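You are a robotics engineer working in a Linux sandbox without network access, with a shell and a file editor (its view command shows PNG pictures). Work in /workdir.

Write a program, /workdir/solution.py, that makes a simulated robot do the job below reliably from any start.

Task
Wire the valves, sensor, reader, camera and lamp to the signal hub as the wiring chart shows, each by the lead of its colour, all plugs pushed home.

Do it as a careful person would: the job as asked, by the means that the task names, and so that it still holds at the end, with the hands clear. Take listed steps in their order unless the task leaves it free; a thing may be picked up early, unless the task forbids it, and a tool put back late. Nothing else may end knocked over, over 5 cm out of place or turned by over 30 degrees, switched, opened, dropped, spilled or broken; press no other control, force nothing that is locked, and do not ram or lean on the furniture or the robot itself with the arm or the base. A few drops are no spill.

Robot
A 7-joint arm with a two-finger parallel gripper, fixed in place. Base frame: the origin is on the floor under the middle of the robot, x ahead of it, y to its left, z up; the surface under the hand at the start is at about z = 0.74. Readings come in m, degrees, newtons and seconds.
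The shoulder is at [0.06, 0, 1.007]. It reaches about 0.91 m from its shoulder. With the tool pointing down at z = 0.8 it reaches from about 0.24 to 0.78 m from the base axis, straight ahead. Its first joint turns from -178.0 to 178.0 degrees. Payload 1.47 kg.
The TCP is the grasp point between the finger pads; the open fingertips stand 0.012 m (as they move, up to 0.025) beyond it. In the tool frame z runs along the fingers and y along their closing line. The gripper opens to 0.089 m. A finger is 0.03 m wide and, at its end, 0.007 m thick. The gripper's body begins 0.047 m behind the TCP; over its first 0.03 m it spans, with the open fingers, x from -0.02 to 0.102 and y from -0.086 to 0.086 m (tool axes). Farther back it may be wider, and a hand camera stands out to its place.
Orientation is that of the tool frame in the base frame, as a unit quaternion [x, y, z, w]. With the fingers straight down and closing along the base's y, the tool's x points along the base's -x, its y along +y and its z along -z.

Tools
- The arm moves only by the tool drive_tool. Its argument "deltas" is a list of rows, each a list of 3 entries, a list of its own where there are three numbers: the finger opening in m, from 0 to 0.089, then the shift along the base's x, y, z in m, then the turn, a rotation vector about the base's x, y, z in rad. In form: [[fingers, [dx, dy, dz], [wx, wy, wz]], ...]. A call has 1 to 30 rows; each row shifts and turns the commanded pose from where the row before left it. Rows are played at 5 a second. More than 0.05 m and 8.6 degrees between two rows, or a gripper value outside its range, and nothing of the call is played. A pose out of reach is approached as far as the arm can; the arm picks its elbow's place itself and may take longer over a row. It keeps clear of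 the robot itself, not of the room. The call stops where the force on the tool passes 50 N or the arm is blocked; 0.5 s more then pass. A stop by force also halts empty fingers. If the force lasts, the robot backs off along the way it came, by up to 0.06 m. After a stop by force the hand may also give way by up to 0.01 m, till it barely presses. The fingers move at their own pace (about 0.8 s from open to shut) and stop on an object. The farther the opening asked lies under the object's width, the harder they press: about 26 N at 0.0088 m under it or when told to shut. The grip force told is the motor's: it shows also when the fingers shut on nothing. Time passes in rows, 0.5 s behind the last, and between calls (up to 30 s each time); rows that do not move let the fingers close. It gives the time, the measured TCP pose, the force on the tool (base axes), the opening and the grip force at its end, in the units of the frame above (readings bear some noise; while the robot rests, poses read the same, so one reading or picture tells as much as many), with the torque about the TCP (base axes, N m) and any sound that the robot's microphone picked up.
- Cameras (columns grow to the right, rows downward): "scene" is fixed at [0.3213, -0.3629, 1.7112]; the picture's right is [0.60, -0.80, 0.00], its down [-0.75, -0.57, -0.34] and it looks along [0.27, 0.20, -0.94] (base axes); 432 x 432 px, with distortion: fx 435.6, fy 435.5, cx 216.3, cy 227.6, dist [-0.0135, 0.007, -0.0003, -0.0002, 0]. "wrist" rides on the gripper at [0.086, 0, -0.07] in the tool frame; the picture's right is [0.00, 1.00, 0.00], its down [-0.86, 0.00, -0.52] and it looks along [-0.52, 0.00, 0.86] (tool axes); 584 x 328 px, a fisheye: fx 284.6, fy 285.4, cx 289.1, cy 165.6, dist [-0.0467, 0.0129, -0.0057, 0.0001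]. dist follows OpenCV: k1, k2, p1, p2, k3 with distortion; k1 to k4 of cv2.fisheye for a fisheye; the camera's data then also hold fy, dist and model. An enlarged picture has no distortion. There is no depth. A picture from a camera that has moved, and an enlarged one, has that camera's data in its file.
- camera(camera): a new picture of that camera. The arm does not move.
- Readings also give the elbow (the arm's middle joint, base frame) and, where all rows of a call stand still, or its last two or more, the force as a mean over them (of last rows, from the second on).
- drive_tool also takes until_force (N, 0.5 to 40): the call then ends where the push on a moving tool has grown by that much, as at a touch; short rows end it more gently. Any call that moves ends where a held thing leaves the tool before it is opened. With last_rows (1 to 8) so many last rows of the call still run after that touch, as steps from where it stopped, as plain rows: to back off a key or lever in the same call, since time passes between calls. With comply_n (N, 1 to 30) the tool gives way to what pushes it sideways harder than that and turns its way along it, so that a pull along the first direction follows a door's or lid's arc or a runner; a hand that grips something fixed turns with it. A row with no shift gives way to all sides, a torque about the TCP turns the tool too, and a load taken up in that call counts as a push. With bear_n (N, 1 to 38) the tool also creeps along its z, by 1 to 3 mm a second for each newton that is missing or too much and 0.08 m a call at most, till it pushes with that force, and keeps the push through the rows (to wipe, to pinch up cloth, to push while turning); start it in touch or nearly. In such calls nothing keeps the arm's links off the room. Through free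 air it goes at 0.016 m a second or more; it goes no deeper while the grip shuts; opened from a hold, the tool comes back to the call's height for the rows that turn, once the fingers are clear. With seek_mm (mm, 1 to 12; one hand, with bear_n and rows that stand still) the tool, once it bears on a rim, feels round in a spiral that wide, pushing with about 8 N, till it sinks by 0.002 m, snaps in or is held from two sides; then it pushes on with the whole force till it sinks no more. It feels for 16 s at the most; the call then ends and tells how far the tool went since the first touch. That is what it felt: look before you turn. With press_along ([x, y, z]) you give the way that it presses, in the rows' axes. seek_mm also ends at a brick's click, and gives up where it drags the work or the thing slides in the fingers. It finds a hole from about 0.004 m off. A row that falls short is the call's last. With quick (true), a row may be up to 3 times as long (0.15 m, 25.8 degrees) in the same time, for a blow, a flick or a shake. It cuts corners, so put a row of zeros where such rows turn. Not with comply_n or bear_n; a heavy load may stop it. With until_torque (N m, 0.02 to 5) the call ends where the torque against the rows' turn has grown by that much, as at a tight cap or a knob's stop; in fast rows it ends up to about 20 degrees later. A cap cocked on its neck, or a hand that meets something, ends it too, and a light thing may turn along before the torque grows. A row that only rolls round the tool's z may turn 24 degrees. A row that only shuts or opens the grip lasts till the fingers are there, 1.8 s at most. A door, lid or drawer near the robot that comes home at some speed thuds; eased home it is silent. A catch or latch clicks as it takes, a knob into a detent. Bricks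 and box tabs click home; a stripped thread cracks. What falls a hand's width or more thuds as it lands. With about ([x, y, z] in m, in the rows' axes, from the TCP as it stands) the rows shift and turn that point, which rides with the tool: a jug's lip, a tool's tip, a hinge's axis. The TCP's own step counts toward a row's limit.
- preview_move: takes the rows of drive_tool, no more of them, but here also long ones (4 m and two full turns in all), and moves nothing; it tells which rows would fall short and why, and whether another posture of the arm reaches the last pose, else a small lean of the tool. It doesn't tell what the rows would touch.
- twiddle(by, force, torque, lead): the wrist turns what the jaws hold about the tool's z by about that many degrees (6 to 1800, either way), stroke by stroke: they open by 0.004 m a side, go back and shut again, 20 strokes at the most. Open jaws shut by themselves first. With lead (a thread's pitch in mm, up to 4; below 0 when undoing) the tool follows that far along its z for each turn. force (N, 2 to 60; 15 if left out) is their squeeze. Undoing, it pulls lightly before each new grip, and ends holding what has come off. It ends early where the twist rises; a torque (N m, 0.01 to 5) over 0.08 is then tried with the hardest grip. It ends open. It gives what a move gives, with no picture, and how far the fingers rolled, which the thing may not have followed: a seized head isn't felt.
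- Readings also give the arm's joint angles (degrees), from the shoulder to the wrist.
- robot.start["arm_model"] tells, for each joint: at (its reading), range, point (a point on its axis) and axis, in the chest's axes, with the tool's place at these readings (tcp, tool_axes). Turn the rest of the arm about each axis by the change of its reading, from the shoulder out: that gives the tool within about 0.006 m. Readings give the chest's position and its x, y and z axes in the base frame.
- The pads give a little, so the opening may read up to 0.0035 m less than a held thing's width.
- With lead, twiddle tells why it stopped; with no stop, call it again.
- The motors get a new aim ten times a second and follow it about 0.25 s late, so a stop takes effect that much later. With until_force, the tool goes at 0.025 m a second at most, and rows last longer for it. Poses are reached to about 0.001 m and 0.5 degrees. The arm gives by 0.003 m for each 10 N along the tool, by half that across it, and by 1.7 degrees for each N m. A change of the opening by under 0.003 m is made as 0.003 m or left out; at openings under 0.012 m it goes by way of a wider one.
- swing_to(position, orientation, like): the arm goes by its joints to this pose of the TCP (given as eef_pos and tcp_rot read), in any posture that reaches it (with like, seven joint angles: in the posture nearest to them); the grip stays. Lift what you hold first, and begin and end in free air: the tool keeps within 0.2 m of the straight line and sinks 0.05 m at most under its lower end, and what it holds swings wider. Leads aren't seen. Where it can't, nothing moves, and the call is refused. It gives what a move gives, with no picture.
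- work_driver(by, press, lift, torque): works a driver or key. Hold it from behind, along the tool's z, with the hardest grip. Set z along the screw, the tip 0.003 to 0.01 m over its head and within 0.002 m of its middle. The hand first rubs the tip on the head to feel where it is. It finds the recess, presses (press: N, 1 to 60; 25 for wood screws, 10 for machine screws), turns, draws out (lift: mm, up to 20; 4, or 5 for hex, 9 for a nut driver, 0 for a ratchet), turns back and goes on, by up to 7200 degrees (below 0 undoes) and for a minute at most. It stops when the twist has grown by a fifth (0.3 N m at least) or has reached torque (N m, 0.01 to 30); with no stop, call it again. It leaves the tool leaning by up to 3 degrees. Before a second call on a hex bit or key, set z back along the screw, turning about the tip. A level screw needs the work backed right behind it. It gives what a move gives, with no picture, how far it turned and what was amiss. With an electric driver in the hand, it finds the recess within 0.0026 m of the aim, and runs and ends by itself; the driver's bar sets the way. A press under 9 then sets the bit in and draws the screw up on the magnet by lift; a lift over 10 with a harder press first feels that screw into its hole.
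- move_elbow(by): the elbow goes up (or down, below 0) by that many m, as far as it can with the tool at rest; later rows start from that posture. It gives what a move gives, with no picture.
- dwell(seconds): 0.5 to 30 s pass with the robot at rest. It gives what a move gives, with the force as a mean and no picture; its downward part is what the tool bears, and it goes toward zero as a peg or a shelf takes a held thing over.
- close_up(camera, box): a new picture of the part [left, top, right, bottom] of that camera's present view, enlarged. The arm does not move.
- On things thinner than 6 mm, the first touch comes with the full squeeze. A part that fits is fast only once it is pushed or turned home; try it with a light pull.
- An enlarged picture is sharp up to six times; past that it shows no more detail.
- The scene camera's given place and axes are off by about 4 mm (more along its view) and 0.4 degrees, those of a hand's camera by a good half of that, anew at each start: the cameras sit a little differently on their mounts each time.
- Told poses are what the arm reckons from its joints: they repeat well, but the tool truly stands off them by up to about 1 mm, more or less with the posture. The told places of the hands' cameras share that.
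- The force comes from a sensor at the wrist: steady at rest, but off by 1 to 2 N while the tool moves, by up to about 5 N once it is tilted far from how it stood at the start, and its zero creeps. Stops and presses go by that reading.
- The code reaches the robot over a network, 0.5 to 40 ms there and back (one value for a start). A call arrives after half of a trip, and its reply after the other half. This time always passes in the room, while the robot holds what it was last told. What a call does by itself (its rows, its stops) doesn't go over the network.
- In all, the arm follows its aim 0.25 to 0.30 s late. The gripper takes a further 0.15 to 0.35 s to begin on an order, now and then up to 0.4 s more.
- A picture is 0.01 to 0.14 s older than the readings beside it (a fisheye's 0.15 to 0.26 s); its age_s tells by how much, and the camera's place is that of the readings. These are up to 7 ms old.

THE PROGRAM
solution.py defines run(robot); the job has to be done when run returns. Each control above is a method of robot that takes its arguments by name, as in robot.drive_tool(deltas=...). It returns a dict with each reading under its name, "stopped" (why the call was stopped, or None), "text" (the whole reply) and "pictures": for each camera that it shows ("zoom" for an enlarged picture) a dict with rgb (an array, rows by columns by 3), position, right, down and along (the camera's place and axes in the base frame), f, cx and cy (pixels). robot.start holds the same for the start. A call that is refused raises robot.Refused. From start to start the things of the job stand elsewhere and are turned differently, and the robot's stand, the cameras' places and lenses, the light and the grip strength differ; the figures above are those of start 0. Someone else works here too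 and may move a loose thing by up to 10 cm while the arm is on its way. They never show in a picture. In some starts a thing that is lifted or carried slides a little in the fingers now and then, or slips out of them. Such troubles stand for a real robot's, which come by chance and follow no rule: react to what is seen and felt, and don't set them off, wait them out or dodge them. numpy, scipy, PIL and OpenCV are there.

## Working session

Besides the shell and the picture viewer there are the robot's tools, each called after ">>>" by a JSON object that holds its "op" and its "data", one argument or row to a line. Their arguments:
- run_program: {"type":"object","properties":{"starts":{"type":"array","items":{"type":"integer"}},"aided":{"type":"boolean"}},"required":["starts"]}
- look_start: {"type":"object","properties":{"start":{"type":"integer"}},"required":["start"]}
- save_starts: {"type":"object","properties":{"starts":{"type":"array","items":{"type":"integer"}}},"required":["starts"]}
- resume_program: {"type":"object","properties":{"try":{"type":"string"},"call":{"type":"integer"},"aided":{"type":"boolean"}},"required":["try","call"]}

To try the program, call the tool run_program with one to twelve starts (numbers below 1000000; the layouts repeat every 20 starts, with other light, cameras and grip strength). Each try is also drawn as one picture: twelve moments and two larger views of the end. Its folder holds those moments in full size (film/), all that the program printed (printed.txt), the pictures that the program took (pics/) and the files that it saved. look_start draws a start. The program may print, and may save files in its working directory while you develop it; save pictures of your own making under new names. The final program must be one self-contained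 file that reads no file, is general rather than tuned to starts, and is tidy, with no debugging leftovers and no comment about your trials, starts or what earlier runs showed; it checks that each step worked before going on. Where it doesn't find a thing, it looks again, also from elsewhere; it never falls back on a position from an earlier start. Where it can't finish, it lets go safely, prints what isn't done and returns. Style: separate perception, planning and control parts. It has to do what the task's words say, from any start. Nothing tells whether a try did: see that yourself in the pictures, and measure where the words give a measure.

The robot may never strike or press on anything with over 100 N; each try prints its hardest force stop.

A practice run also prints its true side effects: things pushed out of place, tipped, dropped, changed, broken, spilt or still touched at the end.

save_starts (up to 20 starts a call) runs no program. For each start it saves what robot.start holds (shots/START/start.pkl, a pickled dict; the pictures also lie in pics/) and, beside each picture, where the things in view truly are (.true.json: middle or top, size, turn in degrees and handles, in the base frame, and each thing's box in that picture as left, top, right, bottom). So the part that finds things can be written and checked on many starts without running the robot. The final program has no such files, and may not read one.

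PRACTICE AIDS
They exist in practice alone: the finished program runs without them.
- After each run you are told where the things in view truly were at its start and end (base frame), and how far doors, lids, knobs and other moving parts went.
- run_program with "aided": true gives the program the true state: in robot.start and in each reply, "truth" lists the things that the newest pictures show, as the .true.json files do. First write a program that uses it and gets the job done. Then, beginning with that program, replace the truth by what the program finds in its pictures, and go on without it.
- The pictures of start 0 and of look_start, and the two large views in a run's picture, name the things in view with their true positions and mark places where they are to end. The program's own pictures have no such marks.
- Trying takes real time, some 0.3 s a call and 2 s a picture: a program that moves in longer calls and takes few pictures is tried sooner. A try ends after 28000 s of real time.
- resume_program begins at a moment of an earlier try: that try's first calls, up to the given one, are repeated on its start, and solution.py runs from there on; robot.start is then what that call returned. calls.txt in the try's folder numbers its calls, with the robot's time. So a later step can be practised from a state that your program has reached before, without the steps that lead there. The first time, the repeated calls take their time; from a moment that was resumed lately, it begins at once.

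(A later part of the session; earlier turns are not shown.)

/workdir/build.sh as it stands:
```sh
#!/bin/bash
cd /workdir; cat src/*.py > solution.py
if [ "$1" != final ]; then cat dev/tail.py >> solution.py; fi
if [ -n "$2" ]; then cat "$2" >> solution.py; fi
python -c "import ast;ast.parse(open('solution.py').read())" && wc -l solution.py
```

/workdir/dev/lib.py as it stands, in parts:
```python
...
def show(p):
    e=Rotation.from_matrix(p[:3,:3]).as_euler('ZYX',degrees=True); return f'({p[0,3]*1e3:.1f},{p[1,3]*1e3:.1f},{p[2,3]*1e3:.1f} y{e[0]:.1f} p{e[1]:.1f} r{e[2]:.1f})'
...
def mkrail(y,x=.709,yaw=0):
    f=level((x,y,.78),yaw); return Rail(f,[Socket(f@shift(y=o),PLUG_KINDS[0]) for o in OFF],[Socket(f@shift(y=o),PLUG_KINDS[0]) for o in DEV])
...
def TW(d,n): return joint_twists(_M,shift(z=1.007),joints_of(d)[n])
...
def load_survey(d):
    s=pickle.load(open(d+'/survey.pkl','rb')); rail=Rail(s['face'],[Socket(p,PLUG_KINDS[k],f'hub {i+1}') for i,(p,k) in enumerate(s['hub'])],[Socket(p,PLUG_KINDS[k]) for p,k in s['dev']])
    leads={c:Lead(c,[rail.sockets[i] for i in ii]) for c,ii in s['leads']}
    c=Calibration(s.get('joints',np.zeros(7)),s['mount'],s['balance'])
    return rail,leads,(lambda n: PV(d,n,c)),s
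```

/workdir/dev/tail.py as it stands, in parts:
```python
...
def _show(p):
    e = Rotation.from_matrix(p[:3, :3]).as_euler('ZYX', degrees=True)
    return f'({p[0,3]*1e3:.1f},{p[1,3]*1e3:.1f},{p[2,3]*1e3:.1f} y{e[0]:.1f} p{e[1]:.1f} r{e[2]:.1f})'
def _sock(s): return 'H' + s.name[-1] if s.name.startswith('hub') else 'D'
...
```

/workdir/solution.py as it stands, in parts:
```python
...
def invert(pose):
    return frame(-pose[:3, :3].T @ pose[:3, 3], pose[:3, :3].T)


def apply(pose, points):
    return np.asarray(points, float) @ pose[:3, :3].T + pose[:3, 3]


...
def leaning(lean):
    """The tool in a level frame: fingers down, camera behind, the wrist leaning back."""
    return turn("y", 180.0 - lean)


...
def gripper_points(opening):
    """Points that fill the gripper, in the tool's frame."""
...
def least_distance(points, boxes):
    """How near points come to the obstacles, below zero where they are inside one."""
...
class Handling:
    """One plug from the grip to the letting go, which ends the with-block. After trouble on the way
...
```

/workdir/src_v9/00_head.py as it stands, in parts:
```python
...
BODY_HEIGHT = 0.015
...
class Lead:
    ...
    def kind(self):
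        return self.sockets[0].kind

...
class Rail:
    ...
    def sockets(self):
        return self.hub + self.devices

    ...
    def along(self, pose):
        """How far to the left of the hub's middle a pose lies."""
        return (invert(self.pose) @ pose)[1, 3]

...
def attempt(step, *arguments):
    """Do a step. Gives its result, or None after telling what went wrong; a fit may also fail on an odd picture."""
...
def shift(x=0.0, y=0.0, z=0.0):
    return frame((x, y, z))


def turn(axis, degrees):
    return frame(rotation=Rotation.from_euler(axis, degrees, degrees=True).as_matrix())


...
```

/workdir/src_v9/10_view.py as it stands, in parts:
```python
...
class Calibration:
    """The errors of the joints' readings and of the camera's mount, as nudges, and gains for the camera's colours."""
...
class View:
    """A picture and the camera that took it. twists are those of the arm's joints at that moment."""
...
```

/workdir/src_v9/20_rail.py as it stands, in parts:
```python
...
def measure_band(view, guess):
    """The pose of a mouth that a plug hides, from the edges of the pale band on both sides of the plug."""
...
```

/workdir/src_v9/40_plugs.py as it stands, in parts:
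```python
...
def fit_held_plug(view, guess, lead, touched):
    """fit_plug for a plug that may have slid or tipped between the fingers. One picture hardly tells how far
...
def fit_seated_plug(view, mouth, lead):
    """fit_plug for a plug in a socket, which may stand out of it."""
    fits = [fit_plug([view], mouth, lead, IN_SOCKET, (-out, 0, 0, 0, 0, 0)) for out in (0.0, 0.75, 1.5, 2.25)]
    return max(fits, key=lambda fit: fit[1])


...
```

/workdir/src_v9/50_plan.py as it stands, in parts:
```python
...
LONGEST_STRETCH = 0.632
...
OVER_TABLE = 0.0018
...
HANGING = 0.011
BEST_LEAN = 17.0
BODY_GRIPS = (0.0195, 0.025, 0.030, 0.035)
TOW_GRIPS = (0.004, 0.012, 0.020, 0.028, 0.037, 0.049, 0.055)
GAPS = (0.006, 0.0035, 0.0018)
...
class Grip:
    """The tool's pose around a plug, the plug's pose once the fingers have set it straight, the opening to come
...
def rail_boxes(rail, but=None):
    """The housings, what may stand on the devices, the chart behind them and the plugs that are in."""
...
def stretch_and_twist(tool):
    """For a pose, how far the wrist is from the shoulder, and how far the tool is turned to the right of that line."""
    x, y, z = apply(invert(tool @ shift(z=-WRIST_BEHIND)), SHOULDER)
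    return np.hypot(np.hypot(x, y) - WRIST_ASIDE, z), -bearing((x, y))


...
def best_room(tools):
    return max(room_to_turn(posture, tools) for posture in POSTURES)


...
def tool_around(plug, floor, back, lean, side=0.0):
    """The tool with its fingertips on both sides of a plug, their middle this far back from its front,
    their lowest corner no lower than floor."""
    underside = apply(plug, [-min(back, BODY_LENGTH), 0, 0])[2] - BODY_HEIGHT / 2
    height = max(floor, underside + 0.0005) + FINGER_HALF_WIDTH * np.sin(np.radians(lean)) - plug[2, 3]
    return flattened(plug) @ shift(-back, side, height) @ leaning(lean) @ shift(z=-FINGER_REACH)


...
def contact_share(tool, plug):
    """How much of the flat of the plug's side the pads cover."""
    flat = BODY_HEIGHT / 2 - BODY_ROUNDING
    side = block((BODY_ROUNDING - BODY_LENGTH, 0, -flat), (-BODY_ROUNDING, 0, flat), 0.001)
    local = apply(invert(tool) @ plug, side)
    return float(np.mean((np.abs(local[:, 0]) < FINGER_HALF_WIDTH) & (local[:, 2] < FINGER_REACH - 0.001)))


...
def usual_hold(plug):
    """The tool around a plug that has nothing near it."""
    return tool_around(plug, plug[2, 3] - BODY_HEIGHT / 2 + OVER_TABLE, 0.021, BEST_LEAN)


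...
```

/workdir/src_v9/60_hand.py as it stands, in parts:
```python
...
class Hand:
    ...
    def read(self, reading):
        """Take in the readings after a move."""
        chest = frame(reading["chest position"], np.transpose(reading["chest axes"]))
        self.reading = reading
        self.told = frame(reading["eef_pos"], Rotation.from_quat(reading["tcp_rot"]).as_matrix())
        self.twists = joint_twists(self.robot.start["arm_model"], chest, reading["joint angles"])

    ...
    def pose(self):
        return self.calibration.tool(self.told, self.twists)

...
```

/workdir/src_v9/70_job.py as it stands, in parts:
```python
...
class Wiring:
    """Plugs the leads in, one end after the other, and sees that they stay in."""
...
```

```bash
cd /workdir && cp solution.py final_v9.py && cat dev/lib.py | head -80 && cat > dev/x_room.py <<'E'

_clearance = clearance
_aim = Handling.aim
def _aim2(self, socket, touched):
    global clearance
    def logged(tool, opening, boxes):
        r = _clearance(tool, opening, boxes)
        pts = apply(tool, gripper_points(round(opening, 4)))
        each = [least_distance(pts, [b]) for b in boxes]; k = int(np.argmin(each))
        local = apply(invert(boxes[k][0]), pts); d = np.maximum(boxes[k][1] - local, local - boxes[k][2]).max(1)
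        print(f'  ROOM {r*1e3:.1f} box{k} point{gripper_points(round(opening, 4))[d.argmin()]*1e3} tool{_show(tool @ invert(leaning(0)))}')
        return r
    clearance = logged
    try: return _aim(self, socket, touched)
    finally: clearance = _clearance
Handling.aim = _aim2
E
./build.sh dev dev/x_room.py
```

```text
import sys,time,pickle,glob,json
exec(''.join(open(f).read() for f in sorted(glob.glob('/workdir/src/[0-8]*.py'))))
np.set_printoptions(precision=3, suppress=True, linewidth=180)
from geo import sheet
from scipy.optimize import least_squares
def P(p): return list(pickle.load(open(p,'rb'))['pictures'].values())[0]
def show(p):
    e=Rotation.from_matrix(p[:3,:3]).as_euler('ZYX',degrees=True); return f'({p[0,3]*1e3:.1f},{p[1,3]*1e3:.1f},{p[2,3]*1e3:.1f} y{e[0]:.1f} p{e[1]:.1f} r{e[2]:.1f})'
OFF=[.1,.06,.02,-.02,-.06,-.1]; DEV=[.297,.253,.178,-.17,-.238,-.306]
def mkrail(y,x=.709,yaw=0):
    f=level((x,y,.78),yaw); return Rail(f,[Socket(f@shift(y=o),PLUG_KINDS[0]) for o in OFF],[Socket(f@shift(y=o),PLUG_KINDS[0]) for o in DEV])
W=dict(red=.015,yellow=.015,green=.015,blue=.015,purple=.019,black=.019)
def draw(view,poses,im=None):
    im=np.clip(view.rgb,0,255).astype(np.uint8) if im is None else im
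    for pose,w in poses:
        pts,_=outline(view,pose,w)
        for u in view.project(apply(pose,pts)): cv2.circle(im,(int(u[0]*16),int(u[1]*16)),12,(255,0,255),-1,cv2.LINE_AA,4)
    return im
import re,functools
_M=pickle.load(open('/workdir/shots/0/start.pkl','rb'))['arm_model']
@functools.cache
def joints_of(d):
    J={}; last=None
    for l in open(d+'/printed.txt'):
        if l.startswith('    #'):
            m=re.search(r' j\[([^\]]*)\]',l)
            if m: last=[float(x) for x in m[1].split()]
            J[int(l.split()[0][1:])]=last
    return J
def TW(d,n): return joint_twists(_M,shift(z=1.007),joints_of(d)[n])
def PV(d,n,c=None):
    p=pickle.load(open(f'{d}/p{n:04d}.pkl','rb')); p['rgb']=cv2.imread(f'{d}/p{n:04d}.png')[...,::-1]; return View(p,TW(d,n),c or Calibration())
def load_survey(d):
    s=pickle.load(open(d+'/survey.pkl','rb')); rail=Rail(s['face'],[Socket(p,PLUG_KINDS[k],f'hub {i+1}') for i,(p,k) in enumerate(s['hub'])],[Socket(p,PLUG_KINDS[k]) for p,k in s['dev']])
    leads={c:Lead(c,[rail.sockets[i] for i in ii]) for c,ii in s['leads']}
    c=Calibration(s.get('joints',np.zeros(7)),s['mount'],s['balance'])
    return rail,leads,(lambda n: PV(d,n,c)),s
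2228 solution.py
```

>>> {"op": "run_program", "data": {
  "starts": [208,217],
  "aided": true
}}

```text
start 208: the program ran to its end; ended at 1053 s after 552 calls; force stops 0; side effects: none; picture: runs/031_start208/film.png
truly, at the start (base frame, m): red lead middle [0.48, 0.129, 0.744]; red plug middle [0.595, 0.102, 0.748], turned -114.0 degrees; red plug middle [0.583, 0.083, 0.747], turned -101.0 degrees; blue lead middle [0.502, 0.167, 0.744]; blue plug middle [0.599, 0.234, 0.747], turned -72.0 degrees; blue plug middle [0.62, 0.186, 0.747], turned -69.0 degrees; yellow lead middle [0.493, -0.015, 0.743]; yellow plug middle [0.601, 0.039, 0.747], turned -76.0 degrees; yellow plug middle [0.613, -0.011, 0.747], turned -76.0 degrees; black lead middle [0.52, -0.102, 0.743]; black plug middle [0.635, -0.073, 0.747], turned -89.0 degrees; black plug middle [0.636, -0.125, 0.747], turned -89.0 degrees; green lead middle [0.53, -0.298, 0.743]; green plug middle [0.645, -0.277, 0.747], turned -88.0 degrees; green plug middle [0.646, -0.328, 0.747], turned -94.0 degrees; purple lead middle [0.536, -0.201, 0.743]
truly, at the end (base frame, m): red lead middle [0.614, 0.116, 0.765]; red plug middle [0.693, 0.252, 0.78], turned -89.0 degrees; red plug middle [0.693, 0.015, 0.78], turned -90.0 degrees; blue lead middle [0.598, 0.135, 0.769]; blue plug middle [0.693, 0.208, 0.78], turned -90.0 degrees; blue plug middle [0.693, 0.056, 0.78], turned -91.0 degrees; yellow lead middle [0.585, 0.055, 0.758]; yellow plug middle [0.695, 0.133, 0.78], turned -90.0 degrees; yellow plug middle [0.695, -0.025, 0.78], turned -90.0 degrees; black lead middle [0.584, -0.143, 0.761]; black plug middle [0.693, -0.065, 0.78], turned -89.0 degrees; black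 plug middle [0.693, -0.215, 0.78], turned -91.0 degrees; green lead middle [0.598, -0.222, 0.764]; green plug middle [0.693, -0.105, 0.78], turned -89.0 degrees; green plug middle [0.693, -0.351, 0.78], turned -91.0 degrees; purple lead middle [0.584, -0.224, 0.762]
 (708.3,208.1,781.3 y0.1 p0.0 r0.0), blue] = [(708.6,208.3,781.2 y-0.2 p0.6 r0.1), 0.9584] cpu0.3
  plug_at = (708.6,208.3,779.8 y-0.2 p0.6 r0.1) cpu0.4
  examine = (708.6,208.3,779.8 y-0.2 p0.6 r0.1) cpu0.4
  check = True cpu0.4
> check [red, D] [1744s]
> examine [red, D] [1744s]
> plug_at [red, D] [1744s]
    #550 drive_tool 4 {} 1.5s t=1049.4 (699.7,251.6,921.8 y0.1 p-3.8 r0.1) F[-0.41 -0.38  0.58] o22.7 j[ -10   72   87   55  -76   95 -134] 
    #551 close_up 0 {'box': [236, 45, 338, 147]} 1.6s TRUE (693,252,780 y1 t90) (693,15,780 y0 t89)
  fit_seated_plug[pic551, (708.3,252.1,781.9 y0.1 p0.0 r0.0), red] = [(708.5,251.5,781.8 y1.2 p0.4 r0.2), 0.9281] cpu0.3
  plug_at = (708.5,251.5,779.7 y1.2 p0.4 r0.2) cpu0.3
  examine = (708.5,251.5,779.7 y1.2 p0.4 r0.2) cpu0.3
  check = True cpu0.3
  audit = True cpu4.4
All plugs are home.
    #552 drive_tool 11 {} 2.2s t=1052.6 (439.2,0.8,1030.4 y0.1 p-20.4 r-0.1) F[-0.6 -0.7  1.3] o22.7 j[ -90   82  132  138  -69   99 -127] 
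                                                                                                                                                                                                                                                                                                                                                                                                                                                                                                                                                                                                                                                                                                                                                                                                                                                                                                                                                                                                                                                                                                                                                                                                                                                                                                                                                                                                                                                                                                                                                            
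END 1749 s real

start 217: the program ran to its end; ended at 877 s after 489 calls; force stops 0; side effects: none; picture: runs/031_start217/film.png
truly, at the start (base frame, m): red lead middle [0.519, 0.089, 0.743]; red plug middle [0.635, 0.113, 0.747], turned -91.0 degrees; red plug middle [0.634, 0.061, 0.747], turned -91.0 degrees; blue lead middle [0.535, 0.18, 0.743]; blue plug middle [0.639, 0.235, 0.747], turned -75.0 degrees; blue plug middle [0.653, 0.185, 0.747], turned -75.0 degrees; yellow lead middle [0.507, 0.002, 0.743]; yellow plug middle [0.627, 0.012, 0.747], turned -98.0 degrees; yellow plug middle [0.62, -0.04, 0.747], turned -98.0 degrees; black lead middle [0.513, -0.11, 0.743]; black plug middle [0.632, -0.103, 0.747], turned -100.0 degrees; black plug middle [0.623, -0.154, 0.747], turned -100.0 degrees; green lead middle [0.536, -0.379, 0.743]; green plug middle [0.653, -0.357, 0.747], turned -92.0 degrees; green plug middle [0.651, -0.409, 0.747], turned -92.0 degrees; purple lead middle [0.527, -0.201, 0.743]
truly, at the end (base frame, m): red lead middle [0.596, 0.084, 0.763]; red plug middle [0.693, 0.202, 0.78], turned -90.0 degrees; red plug middle [0.693, -0.035, 0.78], turned -90.0 degrees; blue lead middle [0.584, 0.08, 0.762]; blue plug middle [0.693, 0.158, 0.78], turned -90.0 degrees; blue plug middle [0.693, 0.005, 0.781], turned -90.0 degrees; yellow lead middle [0.585, 0.005, 0.76]; yellow plug middle [0.695, 0.083, 0.78], turned -90.0 degrees; yellow plug middle [0.695, -0.075, 0.78], turned -90.0 degrees; black lead middle [0.584, -0.189, 0.761]; black plug middle [0.693, -0.115, 0.78], turned -90.0 degrees; black plug middle [0.693, -0.264, 0.78], turned -91.0 degrees; green lead middle [0.598, -0.272, 0.764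]; green plug middle [0.693, -0.155, 0.78], turned -89.0 degrees; green plug middle [0.693, -0.4, 0.78], turned -91.0 degrees; purple lead middle [0.584, -0.274, 0.76]
44  76 -48] 
    #485 drive_tool 24 {} 6.5s t=869.2 (610.3,-0.5,939.5 y0.2 p0.3 r-0.2) F[-0.4  0.5  0.5] o22.9 j[ -19   18   22  100   -8   64 -175] 
    #486 move_elbow 0 {'by': -0.1610999999999998} 2.7s t=871.3 (610.5,-0.4,940.0 y0.3 p0.1 r0.0) F[-0.6  0.8  0.5] o22.9 j[ -58   71  100   95  -70   98 -141] 
    #487 drive_tool 8 {} 2.6s t=873.5 (704.0,202.4,918.7 y0.1 p-1.5 r-0.1) F[0.19 0.94 0.4 ] o22.9 j[ -15   72   87   57  -74   96 -138] 
    #488 close_up 0 {'box': [234, 48, 336, 150]} 1.5s TRUE (693,202,780 y0 t90) (693,-35,780 y0 t89)
  fit_seated_plug[pic488, (709.0,203.0,784.0 y0.2 p0.0 r0.0), red] = [(709.7,202.7,783.7 y0.1 p-1.1 r0.2), 0.8947] cpu0.3
  plug_at = (709.7,202.7,779.2 y0.1 p-1.1 r0.2) cpu0.4
  examine = (709.7,202.7,779.2 y0.1 p-1.1 r0.2) cpu0.4
  check = True cpu0.4
  audit = True cpu4.7
All plugs are home.
    #489 drive_tool 11 {} 2.8s t=876.8 (439.3,0.1,1029.7 y0.2 p-20.0 r0.1) F[-0.5  0.9  0.2] o22.9 j[ -92   81  132  138  -68   97 -128] 
                                                                                                                                                                                                                                                                                                                                                                                                                                                                                                                                                                                                                                                                                                                                                                                                                                                                                                                                                                                                                                                                                                                                                                                                                                                                                                 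                                                                                                                                                                                                                                                           
END 1396 s real
```

```bash
cd /workdir && cp final_v9.py solution.py && grep -hE "ROOM|fit_held|Setback" runs/031_start208/printed.txt | cut -c1-190; echo; grep -hE "ROOM|Setback" runs/031_start217/printed.txt | cut -c1-190; grep -h "fit_seated" runs/031_start217/printed.txt | grep -E "green|red|blue" | cut -c1-170
```

```text
  fit_held_plug[pic167, (673.2,132.5,771.3 y-0.4 p-0.0 r-0.1), yellow, False] = [(673.2,132.7,771.7 y-0.4 p-0.7 r-0.1), 0.5166] cpu0.8
  ROOM 5.1 box0 point[-15.   -14.35  24.5 ] tool(681.1,132.8,802.6 y0.1 p-19.2 r0.0)
  fit_held_plug[pic197, (672.6,-24.8,770.7 y-0.4 p-0.1 r-0.1), yellow, False] = [(672.7,-24.9,771.2 y-0.3 p-1.4 r-0.1), 0.5698] cpu0.7
  ROOM 5.5 box0 point[-15.    14.35  24.5 ] tool(682.8,-24.8,801.5 y0.0 p-13.6 r0.0)
  fit_held_plug[pic232, (674.8,-282.9,771.7 y-0.1 p-0.0 r-0.2), purple, False] = [(675.2,-282.9,772.0 y-0.1 p-1.2 r-0.3), 0.7555] cpu1.2
  ROOM 6.0 box0 point[-15.  -16.6  24.5] tool(680.7,-282.8,802.6 y0.1 p-19.0 r0.1)
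  fit_held_plug[pic259, (674.8,-145.1,770.7 y-0.2 p0.2 r0.0), purple, False] = [(675.3,-145.4,771.1 y-0.2 p-1.1 r0.0), 0.6921] cpu0.9
  ROOM 6.4 box0 point[-15.   16.6  24.5] tool(681.9,-144.5,802.0 y-0.0 p-13.7 r-0.0)
  fit_held_plug[pic286, (679.2,-214.8,770.7 y0.2 p0.0 r0.1), black, False] = [(679.6,-215.0,771.1 y0.2 p-1.6 r0.1), 0.9431] cpu1.2
  ROOM 1.3 box2 point[-58. -18. -80.] tool(677.5,-214.8,801.9 y0.1 p-13.4 r0.0)
  fit_held_plug[pic313, (679.1,-64.7,771.6 y-0.0 p-0.1 r0.1), black, False] = [(679.4,-64.8,771.8 y0.0 p-1.4 r0.1), 0.9438] cpu0.8
  ROOM 4.8 box0 point[-15.    16.45  24.5 ] tool(683.5,-64.8,801.9 y0.0 p-13.6 r0.0)
  fit_held_plug[pic340, (678.6,-105.7,772.1 y-0.0 p-0.3 r-0.1), green, False] = [(678.9,-105.6,772.0 y-0.0 p-1.3 r-0.1), 0.7005] cpu1.0
  ROOM 4.9 box0 point[-15.    14.35  24.5 ] tool(683.2,-104.9,802.6 y0.1 p-14.3 r0.0)
  fit_held_plug[pic367, (678.1,-351.1,771.2 y0.1 p0.2 r0.2), green, False] = [(678.5,-350.9,771.1 y0.1 p-0.3 r0.3), 0.6594] cpu1.1
  ROOM 5.3 box0 point[-15.  -14.5  24.5] tool(681.2,-351.1,802.6 y0.1 p-19.7 r-0.0)
  fit_held_plug[pic398, (678.2,14.7,770.7 y-0.0 p-0.1 r0.1), red, False] = [(678.2,14.3,771.0 y-0.0 p-1.8 r0.1), 0.6240] cpu1.0
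  ROOM 5.2 box0 point[-15.   -14.35  24.5 ] tool(683.0,15.5,802.3 y0.1 p-13.3 r-0.0)
  fit_held_plug[pic443, (678.1,251.9,770.2 y-0.1 p-0.2 r-0.3), red, False] = [(678.2,251.7,770.5 y-0.1 p-0.3 r-0.3), 0.6164] cpu1.2
  ROOM 5.4 box0 point[-15.   -14.35  24.5 ] tool(680.6,252.2,801.9 y0.1 p-19.5 r-0.0)
  fit_held_plug[pic478, (677.9,55.2,770.7 y0.2 p-0.0 r-0.3), blue, False] = [(678.3,54.9,771.2 y0.2 p-0.9 r-0.3), 0.5471] cpu0.8
  ROOM 4.8 box0 point[-15.   -14.35  24.5 ] tool(683.1,55.5,802.1 y0.1 p-14.3 r-0.0)
  fit_held_plug[pic505, (677.8,207.6,770.9 y0.2 p-0.2 r0.0), blue, False] = [(678.0,207.2,771.4 y0.2 p-0.4 r0.1), 0.6549] cpu0.8
  ROOM 6.2 box0 point[-15.  -14.5  24.5] tool(679.7,208.4,802.2 y0.1 p-19.7 r-0.0)

  ROOM 5.9 box0 point[-15.   16.6  24.5] tool(682.6,-332.9,802.9 y0.2 p-18.7 r-0.0)
  ROOM 2.0 box2 point[-28. -50. -47.] tool(690.4,-194.7,803.6 y0.1 p-2.6 r0.0)
  ROOM 6.5 box0 point[-15.   -16.35  24.5 ] tool(681.7,-264.6,803.5 y0.2 p-19.1 r-0.0)
  ROOM 5.8 box0 point[-15.   16.6  24.5] tool(683.8,-114.8,801.7 y0.1 p-13.7 r0.0)
  ROOM 6.0 box0 point[-15.   14.4  24.5] tool(683.6,-154.6,801.9 y0.2 p-13.8 r-0.0)
  ROOM 5.4 box0 point[-15.   -14.55  24.5 ] tool(683.1,-400.9,802.3 y0.2 p-19.3 r0.0)
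  ROOM 5.7 box0 point[-15.   14.4  24.5] tool(681.1,83.4,801.6 y0.1 p-20.4 r0.0)
  ROOM 5.6 box0 point[-15.    14.55  24.5 ] tool(683.7,-74.6,801.2 y0.1 p-14.2 r0.1)
  ROOM 4.6 box0 point[-15.   14.4  24.5] tool(684.8,-34.6,802.2 y0.1 p-13.7 r-0.0)
  ROOM 4.9 box0 point[-15.   -14.55  24.5 ] tool(681.6,202.4,802.3 y0.2 p-20.2 r-0.0)
  ROOM 4.5 box0 point[-15.   14.4  24.5] tool(684.9,5.5,801.7 y0.2 p-13.4 r0.0)
  ROOM 6.0 box0 point[-15.   -14.55  24.5 ] tool(680.9,158.7,801.8 y0.3 p-19.0 r-0.0)
  fit_seated_plug[pic248, (710.1,-153.9,780.9 y0.2 p0.0 r0.0), green] = [(710.1,-153.8,781.0 y-0.3 p1.2 r-0.1), 0.9093] cpu0.3
  fit_seated_plug[pic280, (710.8,-400.2,779.5 y0.2 p0.0 r0.0), green] = [(711.1,-400.0,779.5 y-0.7 p-0.6 r-0.3), 0.9456] cpu0.3
  fit_seated_plug[pic369, (709.7,-33.9,781.3 y0.2 p0.0 r0.0), red] = [(709.8,-33.6,781.4 y0.2 p1.2 r0.2), 0.9231] cpu0.3
  fit_seated_plug[pic400, (709.0,203.0,783.7 y0.2 p0.0 r0.0), red] = [(709.6,202.7,783.4 y-0.1 p-0.9 r0.1), 0.9079] cpu0.3
  fit_seated_plug[pic426, (709.6,6.1,783.9 y0.2 p0.0 r0.0), blue] = [(709.8,4.9,783.8 y0.3 p1.8 r-0.0), 0.8829] cpu0.3
  fit_seated_plug[pic460, (709.2,159.0,782.5 y0.2 p0.0 r0.0), blue] = [(709.7,159.1,782.2 y0.1 p-1.0 r0.3), 0.9657] cpu0.3
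  fit_seated_plug[pic462, (710.8,-400.2,780.4 y0.2 p0.0 r0.0), green] = [(711.1,-399.7,780.3 y-0.7 p-0.1 r-0.3), 0.9657] cpu0.4
  fit_seated_plug[pic470, (710.1,-153.9,780.7 y0.2 p0.0 r0.0), green] = [(710.0,-154.1,780.9 y1.1 p1.3 r-0.0), 0.8923] cpu0.3
  fit_seated_plug[pic476, (709.7,-33.9,781.3 y0.2 p0.0 r0.0), red] = [(709.8,-34.5,781.4 y-0.3 p0.8 r0.1), 0.8968] cpu0.2
  fit_seated_plug[pic478, (709.6,6.1,780.9 y0.2 p0.0 r0.0), blue] = [(709.5,5.7,781.1 y0.0 p1.6 r0.1), 0.9830] cpu0.2
  fit_seated_plug[pic482, (709.2,159.0,782.1 y0.2 p0.0 r0.0), blue] = [(709.6,159.0,781.8 y0.2 p-1.1 r0.4), 0.9830] cpu0.3
  fit_seated_plug[pic488, (709.0,203.0,784.0 y0.2 p0.0 r0.0), red] = [(709.7,202.7,783.7 y0.1 p-1.1 r0.2), 0.8947] cpu0.3
```

```bash
cd /workdir/dev && cat > t70.py <<'E'
from lib import *
def load(d,n,tw,c):
    j=json.load(open(f'{d}/pics/{n:03d}_zoom.json')); j['rgb']=cv2.imread(f'{d}/pics/{n:03d}_zoom.png')[...,::-1]; return View(j,tw,c)
for run,ref,cases in (('029_start208','031_start208',[(412,'green',1,367),(433,'green',1,367),(579,'blue',0,505),(601,'blue',0,505)]),
                      ('030_start217','031_start217',[(306,'green',1,271),(513,'green',1,271),(565,'green',1,271)])):
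    rail,leads,V,s=load_survey('../runs/'+ref); c=Calibration(s['joints'],s['mount'],s['balance'])
    for n,col,k,rn in cases:
        tw=TW('../runs/'+ref,rn); v=load('../runs/'+run,n,tw,c); lead=leads[col]; sock=lead.sockets[k]
        tool=c.tool(v.told@invert(s['hand_mount']),tw)
        for dx,dz in ((0,0),(.0007,.0007),(-.0007,-.0007)):
            guess=rail.pose@shift(-lead.kind.tip-.021+dx,rail.along(sock.pose),-.009+dz)
            plug,share=fit_held_plug(v,guess,lead,False)
            seated=sock.pose@invert(plug)@tool
            each=[clearance(seated,.015,[b]) for b in rail_boxes(rail,but=sock)]
            print(run,n,'tool',show(tool@invert(leaning(0))),'fit',show(invert(guess)@plug),f'share {share:.2f} room {min(each)*1e3:.1f} box{np.argmin(each)}')
        
rail,leads,V,s=load_survey('../runs/031_start217'); c=Calibration(s['joints'],s['mount'],s['balance'])
for n in (323,505,576,578):
    v=load('../runs/030_start217',n,TW('../runs/031_start217',280),c); sock=leads['green'].sockets[1]
    mouth=measure_band(v,sock.pose); plug,share=fit_seated_plug(v,mouth,leads['green'])
    print(n,'band',show(invert(sock.pose)@mouth),'plug',show(invert(mouth)@plug),round(share,2))
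E
python t70.py
```

```text
029_start208 412 tool (651.3,-351.4,791.9 y0.2 p-19.9 r0.1) fit (-0.1,-0.3,0.3 y0.1 p-4.0 r-0.0) share 0.55 room -0.3 box7
029_start208 412 tool (651.3,-351.4,791.9 y0.2 p-19.9 r0.1) fit (-0.5,-0.3,-0.4 y0.1 p-4.2 r-0.0) share 0.57 room -0.6 box7
029_start208 412 tool (651.3,-351.4,791.9 y0.2 p-19.9 r0.1) fit (0.3,-0.3,1.1 y0.1 p-3.7 r-0.0) share 0.52 room -0.2 box7
029_start208 433 tool (647.4,-351.0,792.5 y0.0 p-15.1 r0.1) fit (0.3,-0.0,-0.2 y-0.0 p-0.4 r0.0) share 0.73 room 3.3 box7
029_start208 433 tool (647.4,-351.0,792.5 y0.0 p-15.1 r0.1) fit (-0.2,-0.0,-1.0 y-0.1 p-0.6 r0.0) share 0.75 room 3.1 box7
029_start208 433 tool (647.4,-351.0,792.5 y0.0 p-15.1 r0.1) fit (0.8,-0.0,0.6 y-0.1 p-0.2 r0.0) share 0.67 room 3.4 box7
029_start208 579 tool (649.4,207.3,792.5 y0.3 p-20.0 r-0.2) fit (-0.5,-0.8,1.3 y0.1 p-6.8 r0.0) share 0.54 room -5.0 box4
029_start208 579 tool (649.4,207.3,792.5 y0.3 p-20.0 r-0.2) fit (-0.9,-0.8,0.5 y0.0 p-7.0 r0.0) share 0.55 room -5.1 box4
029_start208 579 tool (649.4,207.3,792.5 y0.3 p-20.0 r-0.2) fit (-0.1,-0.8,2.1 y0.0 p-6.6 r0.0) share 0.51 room -4.9 box4
029_start208 601 tool (647.6,207.2,792.1 y0.1 p-14.9 r-0.3) fit (0.4,-0.3,0.8 y-0.0 p-0.2 r-0.0) share 0.37 room 2.9 box4
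029_start208 601 tool (647.6,207.2,792.1 y0.1 p-14.9 r-0.3) fit (-0.0,-0.3,-0.1 y-0.0 p-0.2 r-0.0) share 0.37 room 3.1 box4
029_start208 601 tool (647.6,207.2,792.1 y0.1 p-14.9 r-0.3) fit (1.0,-1.0,1.5 y0.1 p-0.2 r0.0) share 0.49 room 2.7 box3
030_start217 306 tool (648.6,-401.4,792.3 y-0.1 p-15.1 r0.1) fit (-1.4,-0.1,-5.5 y-0.1 p6.7 r0.0) share 0.46 room 10.2 box0
030_start217 306 tool (648.6,-401.4,792.3 y-0.1 p-15.1 r0.1) fit (-1.8,-0.2,-6.4 y-0.1 p6.5 r0.0) share 0.47 room 10.5 box0
030_start217 306 tool (648.6,-401.4,792.3 y-0.1 p-15.1 r0.1) fit (-0.9,-0.1,-4.8 y-0.0 p6.9 r0.0) share 0.46 room 10.0 box0
030_start217 513 tool (651.8,-400.8,792.9 y0.2 p-15.5 r0.2) fit (0.3,0.3,0.6 y-0.1 p-2.6 r-0.0) share 0.81 room -3.0 box7
030_start217 513 tool (651.8,-400.8,792.9 y0.2 p-15.5 r0.2) fit (-0.2,0.3,-0.2 y-0.1 p-2.8 r-0.0) share 0.83 room -3.1 box7
030_start217 513 tool (651.8,-400.8,792.9 y0.2 p-15.5 r0.2) fit (0.8,0.3,1.4 y-0.1 p-2.5 r-0.0) share 0.80 room -2.9 box7
030_start217 565 tool (651.2,-400.7,793.4 y0.1 p-20.0 r-0.1) fit (0.4,0.2,0.4 y-0.0 p-0.8 r0.0) share 0.78 room 6.9 box0
030_start217 565 tool (651.2,-400.7,793.4 y0.1 p-20.0 r-0.1) fit (-0.1,0.2,-0.4 y-0.0 p-0.9 r0.0) share 0.80 room 7.2 box0
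030_start217 565 tool (651.2,-400.7,793.4 y0.1 p-20.0 r-0.1) fit (0.8,0.2,1.1 y-0.0 p-0.6 r0.0) share 0.78 room 6.7 box0
323 band (0.0,0.0,0.9 y0.0 p0.0 r0.0) plug (-1.8,0.6,-0.1 y0.1 p-1.2 r-0.4) 0.94
505 band (0.0,0.0,1.3 y0.0 p0.0 r0.0) plug (-1.7,0.4,-0.1 y0.1 p-1.5 r-0.3) 0.93
576 band (0.0,0.0,0.4 y0.0 p0.0 r0.0) plug (0.4,0.2,-0.0 y-0.6 p-0.9 r-0.1) 0.95
578 band (0.0,0.0,0.4 y0.0 p0.0 r0.0) plug (0.4,0.1,-0.0 y-0.6 p-1.0 r-0.1) 0.96
```

```bash
cd /workdir/dev && cat > t71.py <<'E'
from lib import *
for back,lean in ((.021,17),(.025,17),(.021,20),(.025,20),(.025,22),(.023,22)):
    out=[]
    for y in (-.145,-.045,.055):
        rail=mkrail(y)
        for s in rail.sockets: s.filled=True
        for s in rail.sockets:
            p=s.pose; tool=tool_around(p,p[2,3]-BODY_HEIGHT/2+OVER_TABLE,back,lean)
            boxes=rail_boxes(rail,but=s)
            tipped=[p@shift(-back)@turn('y',a)@shift(back)@invert(p)@tool for a in (0,3,6)]
            out.append([*(clearance(t,.015,boxes)*1e3 for t in tipped),clearance(tool,.027,boxes)*1e3,best_room([tool]),(LONGEST_STRETCH-stretch_and_twist(tool)[0])*1e3,contact_share(tool,p)])
    print(back,lean,'min room tip0/3/6, open, j7, reach, share',np.min(out,0))
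E
python t71.py; grep -n "usual_hold\|seated_grip" ../src/*.py
```

```text
0.021 17 min room tip0/3/6, open, j7, reach, share [ 4.0872 -1.9275 -7.8574  4.0872 36.4525 -4.3351  0.3667]
0.025 17 min room tip0/3/6, open, j7, reach, share [ 8.0872  2.0725 -3.8574  7.     36.7763 -1.24    0.2593]
0.021 20 min room tip0/3/6, open, j7, reach, share [ 6.9046  4.117  -1.9368  6.9046 37.4592  5.4472  0.2963]
0.025 20 min room tip0/3/6, open, j7, reach, share [10.9046  8.117   2.0632  7.     37.7833  8.5167  0.1963]
0.025 22 min room tip0/3/6, open, j7, reach, share [11.0922 10.8215  6.0594  7.     38.4311 14.7816  0.1556]
0.023 22 min room tip0/3/6, open, j7, reach, share [ 9.0922  8.8215  4.0594  7.     38.2689 13.2566  0.2   ]
../src/50_plan.py:153:def usual_hold(plug):
../src/50_plan.py:158:def seated_grip(plug, lead):
../src/50_plan.py:160:    return Grip(usual_hold(plug), plug, lead.kind.width + RELEASE_GAP, lead.kind.width, 0.0)
../src/55_order.py:165:    return np.interp(best_room([usual_hold(plug), usual_hold(socket.pose)]), (-60.0, 8.0, 16.0), (12.0, 0.2, 0.0))
../src/62_look.py:102:        posture = choose_posture([behind, usual_hold(step.socket.pose)], hand.posture)
../src/62_look.py:146:                     frame((-0.01, 0.0, 0.07)) @ usual_hold(socket.pose)):
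../src/70_job.py:60:        others, grip = steps_of(self.leads, self.rail), seated_grip(socket.pose, lead)
../src/70_job.py:76:        grip = seated_grip(plug, lead)
```

```bash
cd /workdir && python - <<'E'
p='src/50_plan.py'; s=open(p).read()
s=s.replace('BEST_LEAN = 17.0\n','BEST_LEAN = 17.0\nSEATED_LEAN = 20.0\n')
s=s.replace('def usual_hold(plug):','def usual_hold(plug, lean=BEST_LEAN):').replace('OVER_TABLE, 0.021, BEST_LEAN)','OVER_TABLE, 0.021, lean)')
s=s.replace('Grip(usual_hold(plug), plug, lead.kind.width','Grip(usual_hold(plug, SEATED_LEAN), plug, lead.kind.width')
open(p,'w').write(s)
E
diff -r src_v9 src; cat > dev/x_reseat.py <<'E'

_wrun = Wiring.run
def _wrun2(self):
    global _LIMIT
    _wrun(self)
    print('FIRST', all(s.home for l in self.leads for s in l.sockets))
    _LIMIT = _N[0] + 600
    pairs = sorted(((l, s) for l in self.leads for s in l.sockets), key=lambda p: -self.rail.along(p[1].pose))
    bad = 0
    for lead, socket in pairs:
        if socket.home:
            attempt(self.reseat, lead, socket, socket.pose)
            print('RESEATED', lead.colour, _sock(socket), socket.home); bad += not socket.home
    if bad: _wrun(self)
Wiring.run = _wrun2
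E
cat dev/x_room.py dev/x_reseat.py > dev/x_both.py; ./build.sh dev dev/x_both.py
```

```text
diff -r src_v9/50_plan.py src/50_plan.py
16a17
> SEATED_LEAN = 20.0
153c154
< def usual_hold(plug):
---
> def usual_hold(plug, lean=BEST_LEAN):
155c156
<     return tool_around(plug, plug[2, 3] - BODY_HEIGHT / 2 + OVER_TABLE, 0.021, BEST_LEAN)
---
>     return tool_around(plug, plug[2, 3] - BODY_HEIGHT / 2 + OVER_TABLE, 0.021, lean)
160c161
<     return Grip(usual_hold(plug), plug, lead.kind.width + RELEASE_GAP, lead.kind.width, 0.0)
---
>     return Grip(usual_hold(plug, SEATED_LEAN), plug, lead.kind.width + RELEASE_GAP, lead.kind.width, 0.0)
2244 solution.py
```

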